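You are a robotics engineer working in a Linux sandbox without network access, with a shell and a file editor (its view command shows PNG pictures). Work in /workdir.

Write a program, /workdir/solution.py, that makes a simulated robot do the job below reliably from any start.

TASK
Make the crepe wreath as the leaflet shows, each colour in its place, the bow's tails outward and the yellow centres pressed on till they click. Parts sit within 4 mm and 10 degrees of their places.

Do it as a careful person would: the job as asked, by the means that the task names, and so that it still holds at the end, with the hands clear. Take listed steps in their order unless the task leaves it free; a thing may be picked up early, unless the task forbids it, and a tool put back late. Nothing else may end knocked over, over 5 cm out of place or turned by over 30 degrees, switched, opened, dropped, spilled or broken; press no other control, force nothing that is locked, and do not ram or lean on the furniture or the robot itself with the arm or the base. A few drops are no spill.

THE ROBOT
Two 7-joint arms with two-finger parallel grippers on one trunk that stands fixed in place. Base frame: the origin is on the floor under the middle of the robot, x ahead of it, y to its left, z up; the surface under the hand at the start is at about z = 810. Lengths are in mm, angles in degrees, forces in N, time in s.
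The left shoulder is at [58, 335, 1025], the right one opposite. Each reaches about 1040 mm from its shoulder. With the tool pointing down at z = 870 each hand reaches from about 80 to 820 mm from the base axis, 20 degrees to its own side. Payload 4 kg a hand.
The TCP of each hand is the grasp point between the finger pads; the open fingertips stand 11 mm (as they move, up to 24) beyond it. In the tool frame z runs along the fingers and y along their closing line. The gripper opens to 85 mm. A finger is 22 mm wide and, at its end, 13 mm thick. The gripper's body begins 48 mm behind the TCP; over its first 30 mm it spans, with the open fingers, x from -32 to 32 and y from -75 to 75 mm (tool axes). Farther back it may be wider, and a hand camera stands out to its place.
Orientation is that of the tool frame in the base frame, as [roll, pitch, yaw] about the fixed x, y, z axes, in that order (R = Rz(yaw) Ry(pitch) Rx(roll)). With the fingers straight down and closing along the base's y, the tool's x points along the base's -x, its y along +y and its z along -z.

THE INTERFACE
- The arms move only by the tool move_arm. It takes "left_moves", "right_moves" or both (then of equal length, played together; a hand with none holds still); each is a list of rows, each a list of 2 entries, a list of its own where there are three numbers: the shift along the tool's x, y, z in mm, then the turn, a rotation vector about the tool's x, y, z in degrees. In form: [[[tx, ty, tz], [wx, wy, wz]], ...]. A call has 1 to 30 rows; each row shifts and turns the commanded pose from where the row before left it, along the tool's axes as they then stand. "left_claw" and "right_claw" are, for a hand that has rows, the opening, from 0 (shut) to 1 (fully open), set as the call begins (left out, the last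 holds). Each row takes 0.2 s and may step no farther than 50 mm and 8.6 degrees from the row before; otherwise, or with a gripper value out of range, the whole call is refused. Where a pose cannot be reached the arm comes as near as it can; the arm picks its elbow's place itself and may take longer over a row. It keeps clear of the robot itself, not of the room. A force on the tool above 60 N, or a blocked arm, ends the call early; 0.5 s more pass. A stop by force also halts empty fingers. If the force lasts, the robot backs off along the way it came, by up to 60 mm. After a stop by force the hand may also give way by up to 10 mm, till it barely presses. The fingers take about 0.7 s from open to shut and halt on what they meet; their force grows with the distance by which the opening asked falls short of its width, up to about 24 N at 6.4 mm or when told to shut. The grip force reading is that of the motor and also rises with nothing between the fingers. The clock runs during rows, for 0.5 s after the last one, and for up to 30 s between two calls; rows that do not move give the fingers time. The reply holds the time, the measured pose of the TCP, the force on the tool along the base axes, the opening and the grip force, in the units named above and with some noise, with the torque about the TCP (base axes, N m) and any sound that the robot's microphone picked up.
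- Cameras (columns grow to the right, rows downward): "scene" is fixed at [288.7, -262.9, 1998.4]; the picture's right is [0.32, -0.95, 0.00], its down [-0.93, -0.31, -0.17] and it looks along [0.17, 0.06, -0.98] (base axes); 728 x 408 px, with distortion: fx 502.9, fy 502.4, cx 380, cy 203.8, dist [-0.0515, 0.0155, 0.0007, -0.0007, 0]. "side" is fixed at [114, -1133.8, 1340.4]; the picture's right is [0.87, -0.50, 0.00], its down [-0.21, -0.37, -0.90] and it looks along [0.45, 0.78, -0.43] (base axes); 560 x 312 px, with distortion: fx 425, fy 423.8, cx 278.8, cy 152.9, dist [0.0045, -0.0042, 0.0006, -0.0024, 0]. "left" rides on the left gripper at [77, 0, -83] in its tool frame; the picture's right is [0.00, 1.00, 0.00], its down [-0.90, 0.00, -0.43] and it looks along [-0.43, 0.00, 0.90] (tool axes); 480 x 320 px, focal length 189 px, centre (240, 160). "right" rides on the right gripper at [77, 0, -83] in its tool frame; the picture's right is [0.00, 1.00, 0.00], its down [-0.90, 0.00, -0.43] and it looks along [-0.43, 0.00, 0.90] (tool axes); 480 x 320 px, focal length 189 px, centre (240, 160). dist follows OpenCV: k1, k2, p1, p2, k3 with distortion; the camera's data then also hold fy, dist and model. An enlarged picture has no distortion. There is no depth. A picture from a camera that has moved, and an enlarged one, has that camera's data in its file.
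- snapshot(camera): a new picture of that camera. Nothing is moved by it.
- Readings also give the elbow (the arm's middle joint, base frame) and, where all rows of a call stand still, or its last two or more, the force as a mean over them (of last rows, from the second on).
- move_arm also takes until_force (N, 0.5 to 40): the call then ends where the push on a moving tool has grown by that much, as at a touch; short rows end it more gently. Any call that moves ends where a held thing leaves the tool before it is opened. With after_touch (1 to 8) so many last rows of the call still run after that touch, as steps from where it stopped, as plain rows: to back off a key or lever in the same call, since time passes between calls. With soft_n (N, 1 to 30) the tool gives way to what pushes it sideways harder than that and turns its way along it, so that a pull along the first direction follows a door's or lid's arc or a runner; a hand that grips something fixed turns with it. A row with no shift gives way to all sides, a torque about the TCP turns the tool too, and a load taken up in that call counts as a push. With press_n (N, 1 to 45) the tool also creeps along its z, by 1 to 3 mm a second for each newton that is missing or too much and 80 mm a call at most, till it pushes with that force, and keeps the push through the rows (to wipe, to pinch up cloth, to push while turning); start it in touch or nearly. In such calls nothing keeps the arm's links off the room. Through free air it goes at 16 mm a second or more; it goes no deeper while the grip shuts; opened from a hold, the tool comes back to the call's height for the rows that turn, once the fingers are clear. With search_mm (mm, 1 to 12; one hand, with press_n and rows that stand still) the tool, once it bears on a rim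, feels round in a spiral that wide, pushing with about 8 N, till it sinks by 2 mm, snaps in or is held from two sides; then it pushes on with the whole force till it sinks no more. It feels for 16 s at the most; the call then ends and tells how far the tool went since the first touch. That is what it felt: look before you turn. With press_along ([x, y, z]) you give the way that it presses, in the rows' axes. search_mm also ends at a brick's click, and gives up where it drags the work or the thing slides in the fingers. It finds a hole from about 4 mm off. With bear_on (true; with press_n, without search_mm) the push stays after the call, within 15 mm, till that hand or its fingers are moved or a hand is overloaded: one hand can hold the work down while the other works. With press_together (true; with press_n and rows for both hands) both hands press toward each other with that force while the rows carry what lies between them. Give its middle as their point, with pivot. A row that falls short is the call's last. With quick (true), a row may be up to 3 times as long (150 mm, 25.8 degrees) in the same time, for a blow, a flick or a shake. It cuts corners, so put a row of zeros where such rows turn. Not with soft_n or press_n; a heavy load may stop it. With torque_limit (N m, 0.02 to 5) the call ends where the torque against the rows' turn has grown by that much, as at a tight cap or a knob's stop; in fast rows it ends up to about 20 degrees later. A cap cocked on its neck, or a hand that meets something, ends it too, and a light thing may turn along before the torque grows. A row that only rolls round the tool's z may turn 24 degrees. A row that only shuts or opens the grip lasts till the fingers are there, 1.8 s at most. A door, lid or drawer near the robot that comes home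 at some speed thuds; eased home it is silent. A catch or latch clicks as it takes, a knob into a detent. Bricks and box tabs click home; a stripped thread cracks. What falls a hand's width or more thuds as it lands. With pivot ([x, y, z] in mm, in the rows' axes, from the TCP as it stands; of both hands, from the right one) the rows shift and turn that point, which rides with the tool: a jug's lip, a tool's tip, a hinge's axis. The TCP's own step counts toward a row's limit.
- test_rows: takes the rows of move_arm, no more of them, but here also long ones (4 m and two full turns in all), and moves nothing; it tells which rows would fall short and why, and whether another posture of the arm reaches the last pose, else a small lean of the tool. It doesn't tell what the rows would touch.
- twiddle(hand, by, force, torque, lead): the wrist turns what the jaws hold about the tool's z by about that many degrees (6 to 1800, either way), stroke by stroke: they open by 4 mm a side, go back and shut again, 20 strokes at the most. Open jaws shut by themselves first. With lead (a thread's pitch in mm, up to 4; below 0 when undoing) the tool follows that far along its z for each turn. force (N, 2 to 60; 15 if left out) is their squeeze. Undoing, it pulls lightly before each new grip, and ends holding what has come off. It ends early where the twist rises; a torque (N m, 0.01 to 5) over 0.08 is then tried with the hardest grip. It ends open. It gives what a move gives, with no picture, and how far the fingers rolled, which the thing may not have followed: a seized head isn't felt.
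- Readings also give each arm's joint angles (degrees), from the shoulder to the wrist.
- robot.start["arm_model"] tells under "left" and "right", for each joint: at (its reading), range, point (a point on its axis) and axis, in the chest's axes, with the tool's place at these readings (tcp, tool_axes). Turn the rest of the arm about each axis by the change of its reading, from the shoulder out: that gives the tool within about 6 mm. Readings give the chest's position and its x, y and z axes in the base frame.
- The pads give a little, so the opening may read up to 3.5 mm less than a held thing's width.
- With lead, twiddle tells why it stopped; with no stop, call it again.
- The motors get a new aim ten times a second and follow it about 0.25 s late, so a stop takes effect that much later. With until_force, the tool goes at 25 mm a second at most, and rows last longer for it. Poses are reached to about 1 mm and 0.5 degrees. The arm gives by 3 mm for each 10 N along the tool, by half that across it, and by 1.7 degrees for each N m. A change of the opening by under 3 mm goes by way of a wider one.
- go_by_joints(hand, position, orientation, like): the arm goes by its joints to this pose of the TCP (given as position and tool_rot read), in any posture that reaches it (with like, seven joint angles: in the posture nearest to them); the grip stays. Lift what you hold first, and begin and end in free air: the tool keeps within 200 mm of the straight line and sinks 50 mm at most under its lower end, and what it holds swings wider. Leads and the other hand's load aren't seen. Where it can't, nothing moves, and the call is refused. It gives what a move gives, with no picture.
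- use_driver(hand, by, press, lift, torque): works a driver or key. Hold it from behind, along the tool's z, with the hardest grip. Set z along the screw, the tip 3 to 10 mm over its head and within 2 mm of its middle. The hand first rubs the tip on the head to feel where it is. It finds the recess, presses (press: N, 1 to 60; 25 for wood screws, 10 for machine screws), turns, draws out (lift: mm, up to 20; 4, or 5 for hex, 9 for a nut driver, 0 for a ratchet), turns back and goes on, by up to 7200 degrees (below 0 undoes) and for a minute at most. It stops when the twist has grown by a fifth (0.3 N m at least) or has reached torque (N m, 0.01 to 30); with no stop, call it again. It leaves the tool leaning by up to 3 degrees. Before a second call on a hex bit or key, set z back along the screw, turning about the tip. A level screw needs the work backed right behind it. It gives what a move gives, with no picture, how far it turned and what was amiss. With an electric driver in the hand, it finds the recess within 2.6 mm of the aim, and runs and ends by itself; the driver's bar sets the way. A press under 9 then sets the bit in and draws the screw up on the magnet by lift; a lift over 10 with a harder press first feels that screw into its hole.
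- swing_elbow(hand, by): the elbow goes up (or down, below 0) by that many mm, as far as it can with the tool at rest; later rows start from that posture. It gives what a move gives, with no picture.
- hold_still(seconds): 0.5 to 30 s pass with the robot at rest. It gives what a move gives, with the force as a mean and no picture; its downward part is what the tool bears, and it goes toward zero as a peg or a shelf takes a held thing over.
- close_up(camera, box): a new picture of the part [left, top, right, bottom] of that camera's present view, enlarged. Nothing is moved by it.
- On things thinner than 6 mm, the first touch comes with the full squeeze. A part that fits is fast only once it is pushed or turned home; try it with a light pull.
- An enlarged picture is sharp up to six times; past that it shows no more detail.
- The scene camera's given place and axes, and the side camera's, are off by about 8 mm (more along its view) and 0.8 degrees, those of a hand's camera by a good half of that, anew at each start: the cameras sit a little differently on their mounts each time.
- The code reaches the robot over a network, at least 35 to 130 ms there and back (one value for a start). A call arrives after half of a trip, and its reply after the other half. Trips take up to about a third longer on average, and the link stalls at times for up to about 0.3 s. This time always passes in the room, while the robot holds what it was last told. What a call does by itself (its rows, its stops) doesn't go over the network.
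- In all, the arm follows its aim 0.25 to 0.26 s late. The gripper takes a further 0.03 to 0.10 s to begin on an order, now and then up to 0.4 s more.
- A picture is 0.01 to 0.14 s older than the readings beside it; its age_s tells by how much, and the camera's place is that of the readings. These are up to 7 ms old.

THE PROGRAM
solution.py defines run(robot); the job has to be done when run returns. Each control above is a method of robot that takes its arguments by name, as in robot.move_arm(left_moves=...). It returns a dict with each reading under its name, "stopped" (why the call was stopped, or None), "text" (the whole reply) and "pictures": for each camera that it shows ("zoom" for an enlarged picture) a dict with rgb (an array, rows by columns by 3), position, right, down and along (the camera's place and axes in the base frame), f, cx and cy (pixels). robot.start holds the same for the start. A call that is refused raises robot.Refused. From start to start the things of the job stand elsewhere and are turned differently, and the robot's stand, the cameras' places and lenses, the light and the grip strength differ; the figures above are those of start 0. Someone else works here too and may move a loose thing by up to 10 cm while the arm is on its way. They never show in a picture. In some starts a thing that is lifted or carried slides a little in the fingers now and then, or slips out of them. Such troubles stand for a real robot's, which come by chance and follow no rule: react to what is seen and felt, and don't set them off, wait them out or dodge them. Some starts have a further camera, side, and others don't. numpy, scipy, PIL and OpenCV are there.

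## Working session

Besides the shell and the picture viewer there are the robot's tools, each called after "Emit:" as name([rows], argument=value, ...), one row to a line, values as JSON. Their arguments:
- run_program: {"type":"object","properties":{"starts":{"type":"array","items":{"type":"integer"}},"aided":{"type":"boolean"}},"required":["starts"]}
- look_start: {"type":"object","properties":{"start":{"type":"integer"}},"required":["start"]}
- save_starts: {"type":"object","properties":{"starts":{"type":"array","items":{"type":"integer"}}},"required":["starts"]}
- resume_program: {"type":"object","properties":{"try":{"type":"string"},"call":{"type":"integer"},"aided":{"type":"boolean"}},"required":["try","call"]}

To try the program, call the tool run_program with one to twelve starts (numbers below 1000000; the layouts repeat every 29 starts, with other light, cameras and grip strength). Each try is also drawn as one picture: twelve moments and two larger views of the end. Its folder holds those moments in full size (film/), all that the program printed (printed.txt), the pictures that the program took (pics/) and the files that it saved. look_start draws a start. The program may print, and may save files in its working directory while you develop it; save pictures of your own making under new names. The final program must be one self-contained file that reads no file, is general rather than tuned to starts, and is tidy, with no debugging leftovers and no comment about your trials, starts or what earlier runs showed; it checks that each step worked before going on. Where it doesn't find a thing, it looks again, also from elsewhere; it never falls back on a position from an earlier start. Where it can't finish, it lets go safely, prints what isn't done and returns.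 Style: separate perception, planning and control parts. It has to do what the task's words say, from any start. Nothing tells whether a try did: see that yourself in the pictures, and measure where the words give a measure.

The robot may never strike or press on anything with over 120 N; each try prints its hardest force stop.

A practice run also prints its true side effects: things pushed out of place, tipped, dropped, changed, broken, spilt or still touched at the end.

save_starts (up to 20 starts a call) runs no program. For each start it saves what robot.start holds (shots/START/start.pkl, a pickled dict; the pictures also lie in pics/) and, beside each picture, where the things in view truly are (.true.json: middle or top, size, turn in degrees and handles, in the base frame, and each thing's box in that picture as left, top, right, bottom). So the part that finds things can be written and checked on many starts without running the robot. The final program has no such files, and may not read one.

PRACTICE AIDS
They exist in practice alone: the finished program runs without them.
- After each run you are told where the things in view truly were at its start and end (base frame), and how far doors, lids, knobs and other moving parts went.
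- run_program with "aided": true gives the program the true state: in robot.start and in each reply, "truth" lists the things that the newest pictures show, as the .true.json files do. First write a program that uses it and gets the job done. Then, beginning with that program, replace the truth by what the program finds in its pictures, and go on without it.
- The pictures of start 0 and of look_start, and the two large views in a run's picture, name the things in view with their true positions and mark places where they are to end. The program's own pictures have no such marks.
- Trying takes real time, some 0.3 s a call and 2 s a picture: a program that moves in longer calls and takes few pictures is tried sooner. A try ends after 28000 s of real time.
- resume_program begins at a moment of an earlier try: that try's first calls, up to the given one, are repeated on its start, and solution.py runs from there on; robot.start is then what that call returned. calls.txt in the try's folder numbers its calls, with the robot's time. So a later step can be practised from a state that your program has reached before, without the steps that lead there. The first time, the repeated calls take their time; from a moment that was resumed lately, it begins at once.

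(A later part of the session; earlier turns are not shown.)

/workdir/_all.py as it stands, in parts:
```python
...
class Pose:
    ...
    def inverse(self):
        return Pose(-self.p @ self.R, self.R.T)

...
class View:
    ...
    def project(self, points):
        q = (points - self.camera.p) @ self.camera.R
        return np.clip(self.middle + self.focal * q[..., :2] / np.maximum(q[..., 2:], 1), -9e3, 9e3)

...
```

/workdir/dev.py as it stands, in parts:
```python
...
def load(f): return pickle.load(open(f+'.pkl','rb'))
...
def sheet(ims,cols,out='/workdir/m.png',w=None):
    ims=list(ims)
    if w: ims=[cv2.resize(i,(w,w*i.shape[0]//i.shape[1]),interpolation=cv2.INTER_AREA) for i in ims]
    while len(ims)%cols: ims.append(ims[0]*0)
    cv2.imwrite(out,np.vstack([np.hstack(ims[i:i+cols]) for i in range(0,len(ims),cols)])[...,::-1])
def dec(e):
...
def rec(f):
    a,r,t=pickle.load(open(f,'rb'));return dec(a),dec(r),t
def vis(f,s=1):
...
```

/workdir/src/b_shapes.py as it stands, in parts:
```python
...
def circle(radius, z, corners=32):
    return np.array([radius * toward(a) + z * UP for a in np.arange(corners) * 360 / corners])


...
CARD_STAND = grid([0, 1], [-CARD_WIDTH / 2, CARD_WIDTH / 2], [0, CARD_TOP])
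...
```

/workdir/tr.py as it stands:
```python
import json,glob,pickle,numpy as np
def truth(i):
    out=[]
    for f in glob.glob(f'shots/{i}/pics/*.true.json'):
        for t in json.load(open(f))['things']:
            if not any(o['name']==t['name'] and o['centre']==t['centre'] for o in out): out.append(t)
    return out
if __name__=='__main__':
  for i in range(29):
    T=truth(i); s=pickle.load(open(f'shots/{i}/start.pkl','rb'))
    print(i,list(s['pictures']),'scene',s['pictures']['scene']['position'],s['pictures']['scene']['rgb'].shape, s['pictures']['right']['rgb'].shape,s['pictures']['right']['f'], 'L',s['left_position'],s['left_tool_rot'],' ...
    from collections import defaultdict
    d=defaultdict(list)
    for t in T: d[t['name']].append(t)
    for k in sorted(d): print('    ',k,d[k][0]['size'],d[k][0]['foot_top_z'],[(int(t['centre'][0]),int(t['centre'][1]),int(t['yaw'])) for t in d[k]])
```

```bash
cd /workdir; grep -h "find_leaflet\|fit_peg" runs/011_start8/log.txt | awk '{print $1,$4,$5,$6,$7,$8,$9}' | awk 'NR%3==1' | tr '\n' ';'; python - <<'E'
from dev import *
ims=[vis(glob.glob(f'runs/011_{r}/v{n:03d}_*')[0]) for r,n in (('start8',140),('start8',144),('start8',145),('start8',150),('start15',46),('start8',60),('start8',81),('start15',57),('start8',106))]
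sheet(ims,3)
E
```

```text
39 (0.90 [ 868. -192. 810.] y1.0);141 ([ 713.9 -176.2 810. ] y179.9;190 ([ 715.5 -176.3 810. ] y179.7;244 ([ 714.7 -176.3 810. ] y-179.9;302 ([ 715. -176.5 810. ] y-179.9;367 ([ 714.4 -176.3 810. ] y-179.9;429 ([ 714.8 -176. 810. ] y-179.9;482 ([ 714.7 -176.3 810. ] y179.9;541 ([ 715.3 -176.3 810. ] y-180.0;607 ([ 714.6 -176.3 810. ] y-179.9;660 ([ 716.9 -176.4 810. ] y-179.9;719 ([ 718.1 -176.2 810. ] y-179.8;777 ([ 720.4 -177. 810. ] y-179.9;877 ([ 686.8 -166.2 810. ] y177.0;
```

View /workdir/m.png

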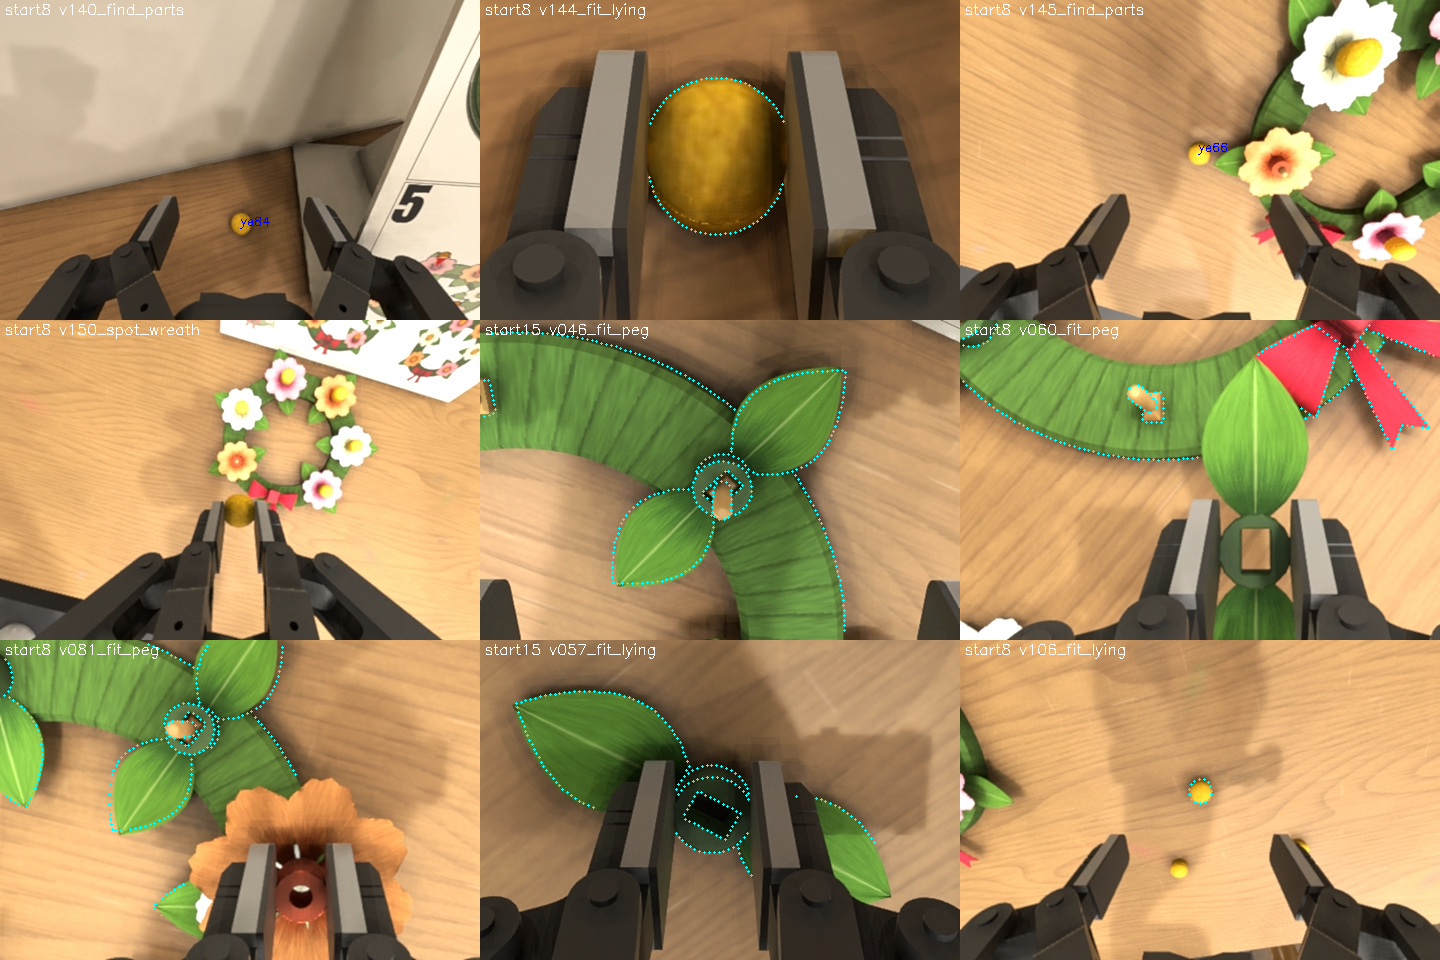

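```bash
cd /workdir; python - <<'E'
from dev import *
from t7 import view
S=dec(pickle.load(open('runs/011_start8/scene_0784.pkl','rb')))
def over(v,L,s=1.5):
    im=cv2.resize(v.rgb.astype(np.uint8),None,fx=s,fy=s);P=L@CARD_STAND
    for a in P:
        for b in P:
            pts=a+np.linspace(0,1,40)[:,None]*(b-a);q=v.camera.inverse()@pts
            if (abs(L.inverse()@a-L.inverse()@b)>1).sum()==1 or abs((L.inverse()@a-L.inverse()@b)[1])<1:
                for u in v.project(pts[q[:,2]>20])*s: cv2.circle(im,(int(u[0]),int(u[1])),1,(0,255,255),-1)
    return im
a,r,t=rec(glob.glob('runs/011_start8/v140*')[0]);ims=[over(a[0][0],S.leaflet)]
a,r,t=rec(glob.glob('runs/011_start8/v*find_leaflet*')[0]);ims+=[over(v,S.leaflet) for v in a[0][1:]]
sheet(ims,2)
E
```

```text
Traceback (most recent call last):
  File "<stdin>", line 3, in <module>
FileNotFoundError: [Errno 2] No such file or directory: 'runs/011_start8/scene_0784.pkl'
```

View /workdir/m.png

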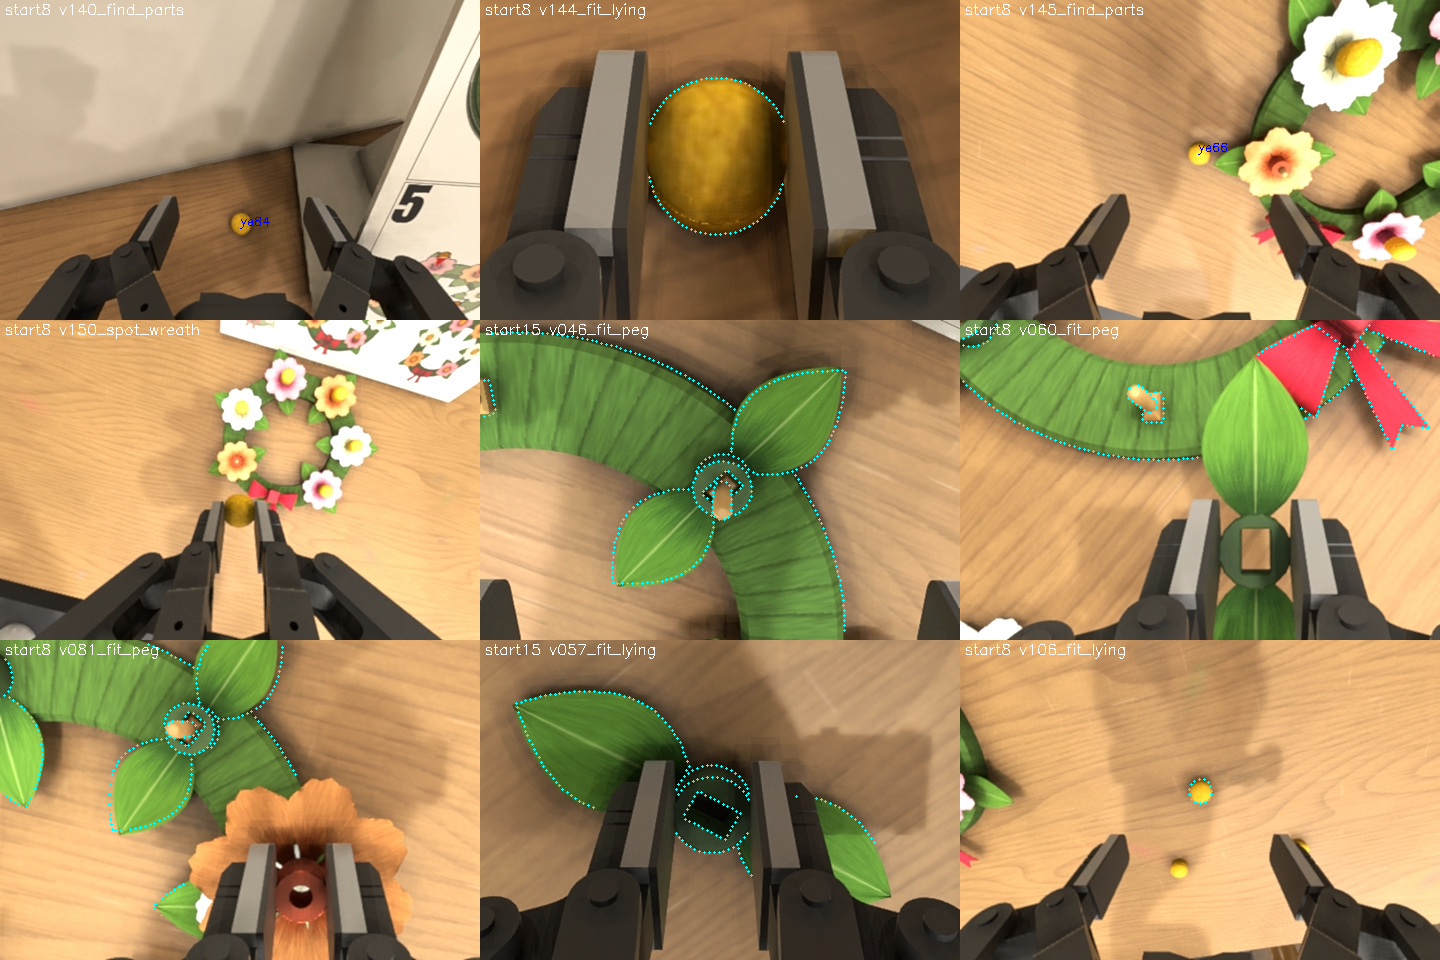

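```bash
cd /workdir; cat >> dev.py <<'E'
def over(v,L,s=1.5):
    im=cv2.resize(v.rgb.astype(np.uint8),None,fx=s,fy=s);P=CARD_STAND
    for a in P:
        for b in P:
            pts=L@(a+np.linspace(0,1,40)[:,None]*(b-a));q=v.camera.inverse()@pts
            if (abs(a-b)>1).sum()==1 or abs((a-b)[1])<1:
                for u in v.project(pts[q[:,2]>20])*s: cv2.circle(im,(int(u[0]),int(u[1])),1,(0,255,255),-1)
    return im
E
python - <<'E'
from dev import *
a,r,t=rec(glob.glob('runs/011_start8/v*find_leaflet*')[0]);L=r[1];ims=[over(v,L,1.3) for v in a[0][1:]]
a,r,t=rec(glob.glob('runs/011_start8/v140*')[0]);ims+=[over(a[0][0],L,1.3)]
sheet(ims,2)
E
```

```text
(no output)
```

```bash
cd /workdir; ls; wc -l src/*; cat build.sh
```

```text
_all.py
ba.pkl
ba.py
ba2.pkl
ba2.py
base.py
base2.py
build.sh
col.py
dev.py
devtail.py
dry.py
e1.py
e2.py
e3.py
fing.pkl
fing.py
geo.py
lay.py
m.png
m2.png
meas.py
mont.py
mounts.pkl
mounts.py
pics
runs
scene0.pkl
scene14.pkl
scene15.pkl
scene17.pkl
scene21.pkl
scene24.pkl
scene26.pkl
scene3.pkl
scene8.pkl
scene9.pkl
shots
solution.py
src
start0
stats.py
t1.py
t2.py
t3.py
t4.py
t5.py
t6.py
t7.py
t8.py
tr.py
tri.py
tune.py
tune2.py
vis.py
  126 src/a_common.py
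  221 src/b_shapes.py
  165 src/c_view.py
  106 src/d_spot.py
  144 src/e_scene.py
  246 src/f_plan.py
  203 src/g_hand.py
  328 src/h_job.py
 1539 total
#!/bin/bash
cd /workdir; cat src/[a-y]_*.py > solution.py
if [ "$1" != final ]; then echo '_TRACED="do_step survey find_wreath find_key search_near pick examine take set_down sight_peg insert mount inspect recover withdraw cross_ check_wreath reseat"' >> solution.py; cat devtail.py >> solution.py; fi
python -c "import solution" && wc -l solution.py
```

View /workdir/m.png

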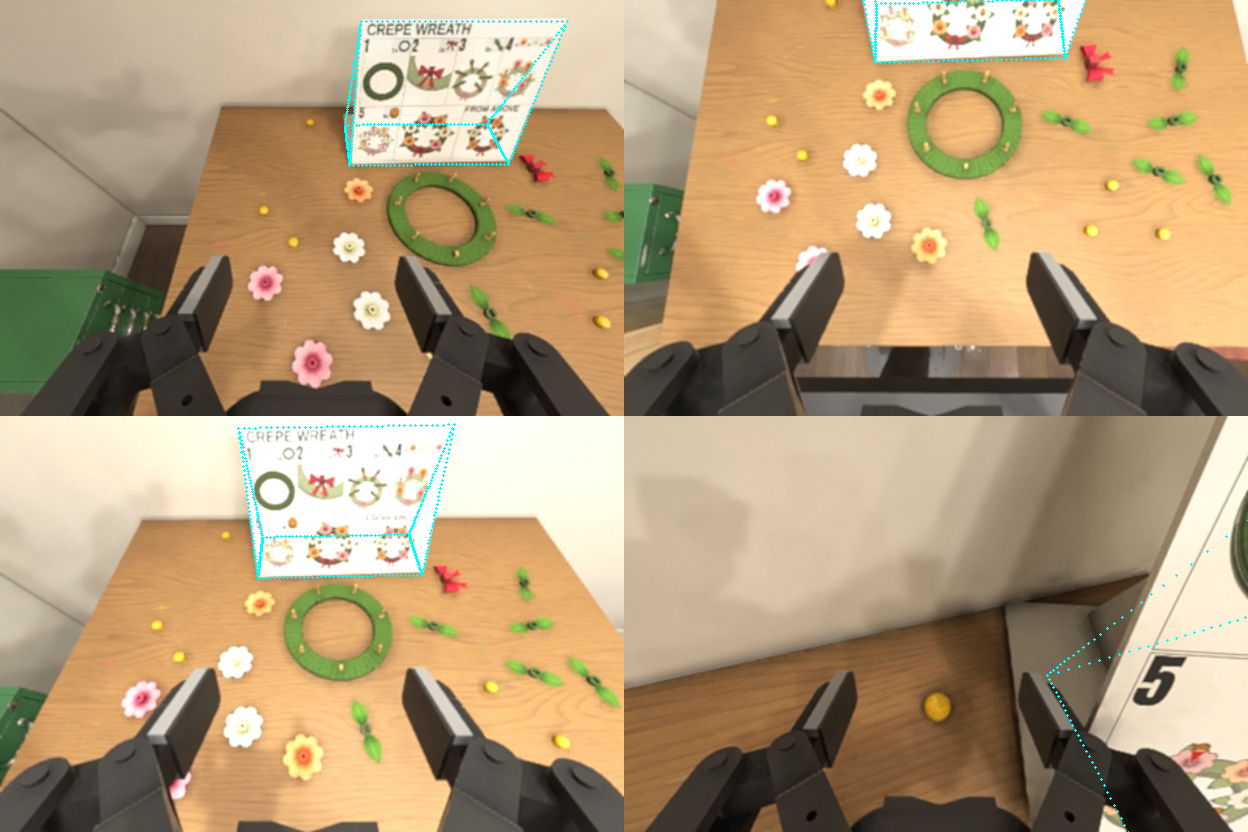

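```bash
cd /workdir; cat src/a_common.py src/b_shapes.py
```

```text
"""Makes the crepe wreath: bow, leaves, blooms and centres, in the leaflet's order.

The file has five parts: geometry, shapes, perception, planning and control; the job at its
end joins them. Lengths are in mm, angles in degrees, forces in N.
"""
from dataclasses import dataclass, field, replace

import cv2
import numpy as np
from scipy.optimize import least_squares
from scipy.spatial import ConvexHull, cKDTree
from scipy.spatial.transform import Rotation


# ======================================================================================
# Geometry
# ======================================================================================

UP = np.array([0.0, 0.0, 1.0])
TABLE_Z = 810.0


def wrap(angle, period=360.0):
    return (angle + period / 2) % period - period / 2


def bearing(vector):
    return np.degrees(np.arctan2(vector[..., 1], vector[..., 0]))


def toward(angle):
    angle = np.radians(angle)
    return np.stack([np.cos(angle), np.sin(angle), np.zeros_like(angle)], -1)


def unit(vectors):
    return vectors / (np.linalg.norm(vectors, axis=-1, keepdims=True) + 1e-12)


def angle_between(a, b):
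    return np.degrees(np.arccos(np.clip((unit(a) * unit(b)).sum(-1), -1, 1)))


def apart(a, b):
    """Distance between points, seen from above."""
    return np.linalg.norm(np.asarray(a)[..., :2] - np.asarray(b)[..., :2], axis=-1)


def turn(vector):
    return Rotation.from_rotvec(vector, degrees=True).as_matrix()


def turn_vector(matrix):
    return Rotation.from_matrix(matrix).as_rotvec(degrees=True)


def grid(*axes):
    return np.stack(np.meshgrid(*axes, indexing="ij"), -1).reshape(-1, len(axes)).astype(float)


def span(reach, step):
    return np.arange(-round(reach / step), round(reach / step) + 1) * step


class Pose:
    """A rigid frame; `@` chains it with another frame or maps points out of it."""

    def __init__(self, p=(0, 0, 0), R=np.eye(3)):
        self.p, self.R = np.array(p, float), np.array(R, float)

    @staticmethod
    def level(p, yaw):
        return Pose(p, turn(yaw * UP))

    def __matmul__(self, other):
        if isinstance(other, Pose):
            return Pose(self @ other.p, self.R @ other.R)
        return np.asarray(other, float) @ self.R.T + self.p

    def inverse(self):
        return Pose(-self.p @ self.R, self.R.T)

    def shifted(self, by):
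        return Pose(self.p + by, self.R)

    def nudged(self, by):
        """Shifted by by[:3] and turned in place by by[3:], both along the outer axes."""
        return Pose(self.p + by[:3], turn(by[3:]) @ self.R)

    @property
    def yaw(self):
        return bearing(self.R[:, 0])

    @property
    def lean(self):
        return angle_between(self.R[:, 2], UP)


# A stance is a tool pose with a level closing line, as (x, y, z, heading, tilt): the camera's
# side faces the heading, and the fingers swing that way from straight down by the tilt.

def tool_axes(stances):
    ahead, tilt = toward(stances[..., 3]), np.radians(stances[..., 4:])
    x, z = ahead * np.cos(tilt) + UP * np.sin(tilt), ahead * np.sin(tilt) - UP * np.cos(tilt)
    return np.stack([x, np.cross(z, x), z], -1)


def pose_of(stance):
    return Pose(stance[:3], tool_axes(stance))


def stance_of(pose):
    heading, fingers = bearing(pose.R[:, 1]) + 90, pose.R[:, 2]
    return np.r_[pose.p, heading, np.degrees(np.arctan2(fingers @ toward(heading), -fingers[2]))]


def moved(stances, by):
    return np.concatenate([stances[..., :3] + by, stances[..., 3:]], -1)


def on_frames(frames, stances):
    """Stances given in a level frame, placed on each of the frames."""
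    return np.array([np.c_[frame @ stances[:, :3], stances[:, 3] + frame.yaw, stances[:, 4]]
                     for frame in frames])


# ======================================================================================
# Shapes
# ======================================================================================

# Colours, as the logarithms of red, green and blue over those of the table top.
WOOD = (0.0, 0.0, 0.0)
RING_GREEN, LEAF_GREEN, HUB_GREEN = (-0.58, -0.08, -0.38), (-0.5, 0.08, -0.36), (-0.7, -0.25, -0.3)
RED, YELLOW = (0.12, -0.9, -0.32), (0.24, 0.25, -0.42)


@dataclass
class Piece:
    """A polygon, or the corners of a convex solid. A shape lists its pieces bottom to top."""
    points: np.ndarray
    colour: tuple = None
    solid: bool = False
    sharp: bool = True


def placed(shape, pose):
    return [replace(piece, points=pose @ piece.points) for piece in shape]


def circle(radius, z, corners=32):
    return np.array([radius * toward(a) + z * UP for a in np.arange(corners) * 360 / corners])


def oblong(x, y, z):
    return np.array([[x, y, z], [-x, y, z], [-x, -y, z], [x, -y, z]], float)


def lathe(profile, colour, corners=32):
    return Piece(np.vstack([circle(radius, z, corners) for radius, z in profile]), colour, True)


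def block(layers, colour):
    return Piece(np.vstack([oblong(*layer) for layer in layers]), colour, True)


def mirrored(points):
    return np.array(points, float) * [1, -1, 1]


def bow_shape():
    """The knot stands on the origin and the tails point along x."""
    tail = np.array([(11, 2.4, 1), (56.3, 15.3, 1), (46.6, 21, 0.8), (49.6, 31.9, 1), (8.9, 10.1, 1)])
    rim = np.array([(4.9, 9.1, 6.9), (5.7, 11, 8.3), (14.4, 34.5, 15), (16.8, 41.3, 11),
                    (17, 41.9, 6.5), (15.2, 37.4, 0)])
    loop = np.vstack([rim, rim * [-1, 1, 1]])
    return [Piece(tail, RED), Piece(mirrored(tail), RED),
            Piece(loop, RED, True), Piece(mirrored(loop), RED, True),
            block([(11, 8.9, 0), (10.7, 8.9, 18.8), (8.4, 8.6, 19.3)], RED)]


def leaf_shape():
    side = [(10, 5.8, 0.2), (15, 10.5, 1.1), (20, 13.5, 1.8), (25, 15.2, 2.3), (30, 15.6, 2.8),
            (36, 14.5, 3.1), (43, 11.2, 3.2), (50, 6.2, 2.6), (56.5, 0, 2.2)]
    blade = np.vstack([side, mirrored(side)[-2::-1]])
    return [Piece(blade, LEAF_GREEN), Piece(blade * [-1, 1, 1], LEAF_GREEN),
            lathe([(10.05, 0), (10.05, 8.8)], HUB_GREEN),
            Piece(circle(10.05, 8.8)), Piece(oblong(6, 4, 8.8))]


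def bloom_shape(petal_colour, core_colour):
    side = [(35.1, 0, 6.3), (33.5, 2.7, 5.9), (33.5, 5.6, 7.1), (30.1, 7.7, 7.1), (27.3, 9.9, 7.3),
            (25.5, 10.5, 7)]
    petal = np.vstack([mirrored(side)[-2:0:-1], side])
    return [Piece(np.vstack([petal @ turn(45 * k * UP).T for k in range(8)]), petal_colour),
            Piece(circle(14, 4), core_colour, sharp=False),
            Piece(circle(7.93, 12.5)), Piece(circle(3.42, 12.5))]


def centre_shape():
    return [lathe([(10.42, 0), (10.55, 8.5), (10.4, 9.65), (7.2, 12.2), (4, 13.5)], YELLOW)]


def pin_shape(start):
    return [lathe([(3, start), (3, 27.8), (1.6, 30)], WOOD, 16)]


RING_TOP, RING_RADIUS, PEG_CIRCLE, PEGS = 14.0, 120.0, 100.0, 7
RING = [lathe([(RING_RADIUS, 0), (RING_RADIUS, 10.9), (117.1, 13.9)], RING_GREEN, 96),
        Piece(circle(80, 11), WOOD, sharp=False)]
RING_SEGMENTS = [np.array([radius * toward(start + angle) + z * UP for radius in (80, RING_RADIUS)
                           for angle in (0, 7.5, 15) for z in (0, RING_TOP)])
                 for start in range(0, 360, 15)]
KEY = [block([(5.55, 3.55, 0), (5.55, 3.55, 10.2), (4.5, 2.5, 12.5)], WOOD),
       Piece(oblong(4.5, 2.5, 12.5))]
PIN = [block([(5.5, 3.5, 0), (5.5, 3.5, 6), (4.5, 2.6, 8.3)], WOOD)] + pin_shape(8.3)


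@dataclass
class Grip:
    heading: float      # of the hand, in the part's frame
    tip_height: float   # of the fingertips over the part's base
    width: float

    @property
    def opening(self):
        return self.width + 11


@dataclass(eq=False)
class Kind:
    name: str
    shape: list
    grips: list
    radius: float       # of its whole outline
    height: float
    symmetry: int       # the turn after which it looks the same
    seat: float         # the height of its base over the ring's top, once it is on
    press: float = 8.0  # the force that brings it home

    @property
    def turns(self):
        return np.arange(0, self.symmetry, 15) if self.symmetry > 45 else [0]


def bloom(colour, petal_colour, core_colour):
    return Kind(f"{colour} bloom", bloom_shape(petal_colour, core_colour),
                [Grip(heading, 6.4, 15.6) for heading in HEADINGS], 35, 12.5, 45, 9)


HEADINGS = np.arange(0, 360, 15)
BOW = Kind("bow", bow_shape(), [Grip(90, 4, 22.2), Grip(270, 4, 22.2), Grip(0, 11.8, 17.8),
                                Grip(180, 11.8, 17.8)], 59, 19.3, 360, 0)
LEAF = Kind("leaf pair", leaf_shape(), [Grip(heading, 2.6 if heading % 180 else 1.2, 20.1)
                                        for heading in HEADINGS], 57, 8.8, 180, 0)
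WHITE = bloom("white", (0.37, 0.6, 0.92), (0.2, 0.42, 0.55))
PINK = bloom("pink", (0.36, 0.26, 0.68), (0.05, -0.42, 0.15))
ORANGE = bloom("orange", (0.37, 0.26, 0.15), (0.16, -0.24, -0.36))
CENTRE = Kind("yellow centre", centre_shape(), [Grip(heading, 1.5, 20.5) for heading in HEADINGS],
              10.5, 13.5, 15, 22.2, press=16)
BLOOMS = (PINK, WHITE, ORANGE)
KINDS = (BOW, LEAF, *BLOOMS, CENTRE)

# The leaflet's steps, as (kind, peg). Peg 0 is the short key; the rest count anticlockwise.
STEPS = ([(BOW, 0)] + [(LEAF, peg) for peg in range(1, PEGS)]
         + [(BLOOMS[(peg - 1) % 3], peg) for peg in range(1, PEGS)]
         + [(CENTRE, peg) for peg in range(1, PEGS)])


def peg_pose(peg):
    """The foot of a peg in the ring's frame, x pointing outward."""
    angle = peg * 360 / PEGS
    return Pose.level(PEG_CIRCLE * toward(angle) + RING_TOP * UP, angle)


def peg_height(peg):
    return 30.0 if peg else 12.5


def seat_pose(kind, peg):
    """Where a part belongs in the ring's frame. Petals line up with the bow, leaves with the peg."""
    foot = peg_pose(peg)
    return Pose.level(foot.p + kind.seat * UP, 0 if kind in BLOOMS else foot.yaw)


def stack_shape(mounted, peg):
    """A peg with the mounted parts that are on it, in the peg's frame."""
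    kinds = [kind for kind, on in mounted if on == peg]
    if not kinds:
        return PIN if peg else KEY
    shape, top = [], kinds[-1].seat + kinds[-1].height
    for kind in kinds:
        shape += placed(kind.shape, peg_pose(peg).inverse() @ seat_pose(kind, peg))
    return shape + (pin_shape(top) if top < peg_height(peg) else [])


def wreath_shape(mounted):
    """The ring with its pegs and the parts, given as (kind, peg), that are on it."""
    return RING + [piece for peg in range(PEGS)
                   for piece in placed(stack_shape(mounted, peg), peg_pose(peg))]


def filled(shape):
    """Points spread through a shape's pieces."""
    points = []
    for piece in shape:
        rim = np.vstack([piece.points, (piece.points + np.roll(piece.points, 1, 0)) / 2])
        points += [rim * share + rim.mean(0) * (1 - share) for share in (1, 0.75, 0.5, 0.25)]
    return np.vstack(points)


# The leaflet's card leans back from its lower edge, which lies along y through the origin.
CARD_WIDTH, CARD_BACK, CARD_TOP = 422.0, 153.0, 263.0
CARD_STAND = grid([0, 1], [-CARD_WIDTH / 2, CARD_WIDTH / 2], [0, CARD_TOP])
CARD_STAND[:, 0] = np.where(CARD_STAND[:, 0] + CARD_STAND[:, 2] > 0, CARD_BACK, 0)

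FINGER_WIDTH, FINGER_REACH, FULLY_OPEN = 22.0, 24.1, 85.0


def finger_reach(opening):
    """How far beyond the TCP the fingertips stand."""
    return np.interp(opening, [0, 21, 42, 65, 85], [23.9, FINGER_REACH, 22.4, 18, 11.5])


def gripper_solids(opening):
    """What the hand's own camera sees of the gripper, in the tool's frame."""
    tip, inner = finger_reach(opening), opening / 2
    finger = grid([-11.5, 11.5], [inner, inner + 7.5], [tip, tip - 38])
    joint = grid([-14, 14], [inner + 6, inner + 20], [tip - 36])
    link = np.vstack([grid([-7, 7], [inner + 11], [tip - 10]), joint])
    knuckle = np.vstack([joint, grid([-14, 14], [inner / 4 + 50], [-52, -85])])
    strut = np.vstack([grid([-19, 19], [inner + 3, inner + 17], [tip - 42]),
                       grid([-19, 19], [8, 22], [-60])])
    side = [finger, link, knuckle, strut]
    return side + [mirrored(solid) for solid in side] + [grid([-20, 17], [-35, 35], [-48, -62])]


# Straight edges on one side of the fully open gripper, in the tool's frame, as their two ends.
GRIPPER_EDGES = np.array([
    [10.81, -49.51, -24.61, 10.83, -49.43, 5.09], [10.86, -44.34, -24.69, 10.93, -44.27, 4.87],
    [11.05, -48.30, -26.16, 11.14, -44.58, -26.21], [10.00, -49.42, 9.42, 9.59, -44.28, 9.87],
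    [5.88, -42.88, 11.74, -4.54, -42.88, 11.73], [-11.47, -42.98, 6.16, -11.30, -42.89, -24.96],
    [-11.53, -45.73, -25.67, -11.89, -43.53, -25.39], [16.76, -30.27, -47.98, 16.97, -22.94, -56.55],
    [10.14, -14.92, -48.16, 10.11, -8.36, -48.16], [10.13, -7.25, -48.34, 10.16, -1.89, -49.75],
    [9.66, -15.54, -49.35, 7.32, -16.13, -51.56], [7.01, -56.24, -21.39, 6.56, -56.55, -11.38],
]).reshape(-1, 2, 3)
```

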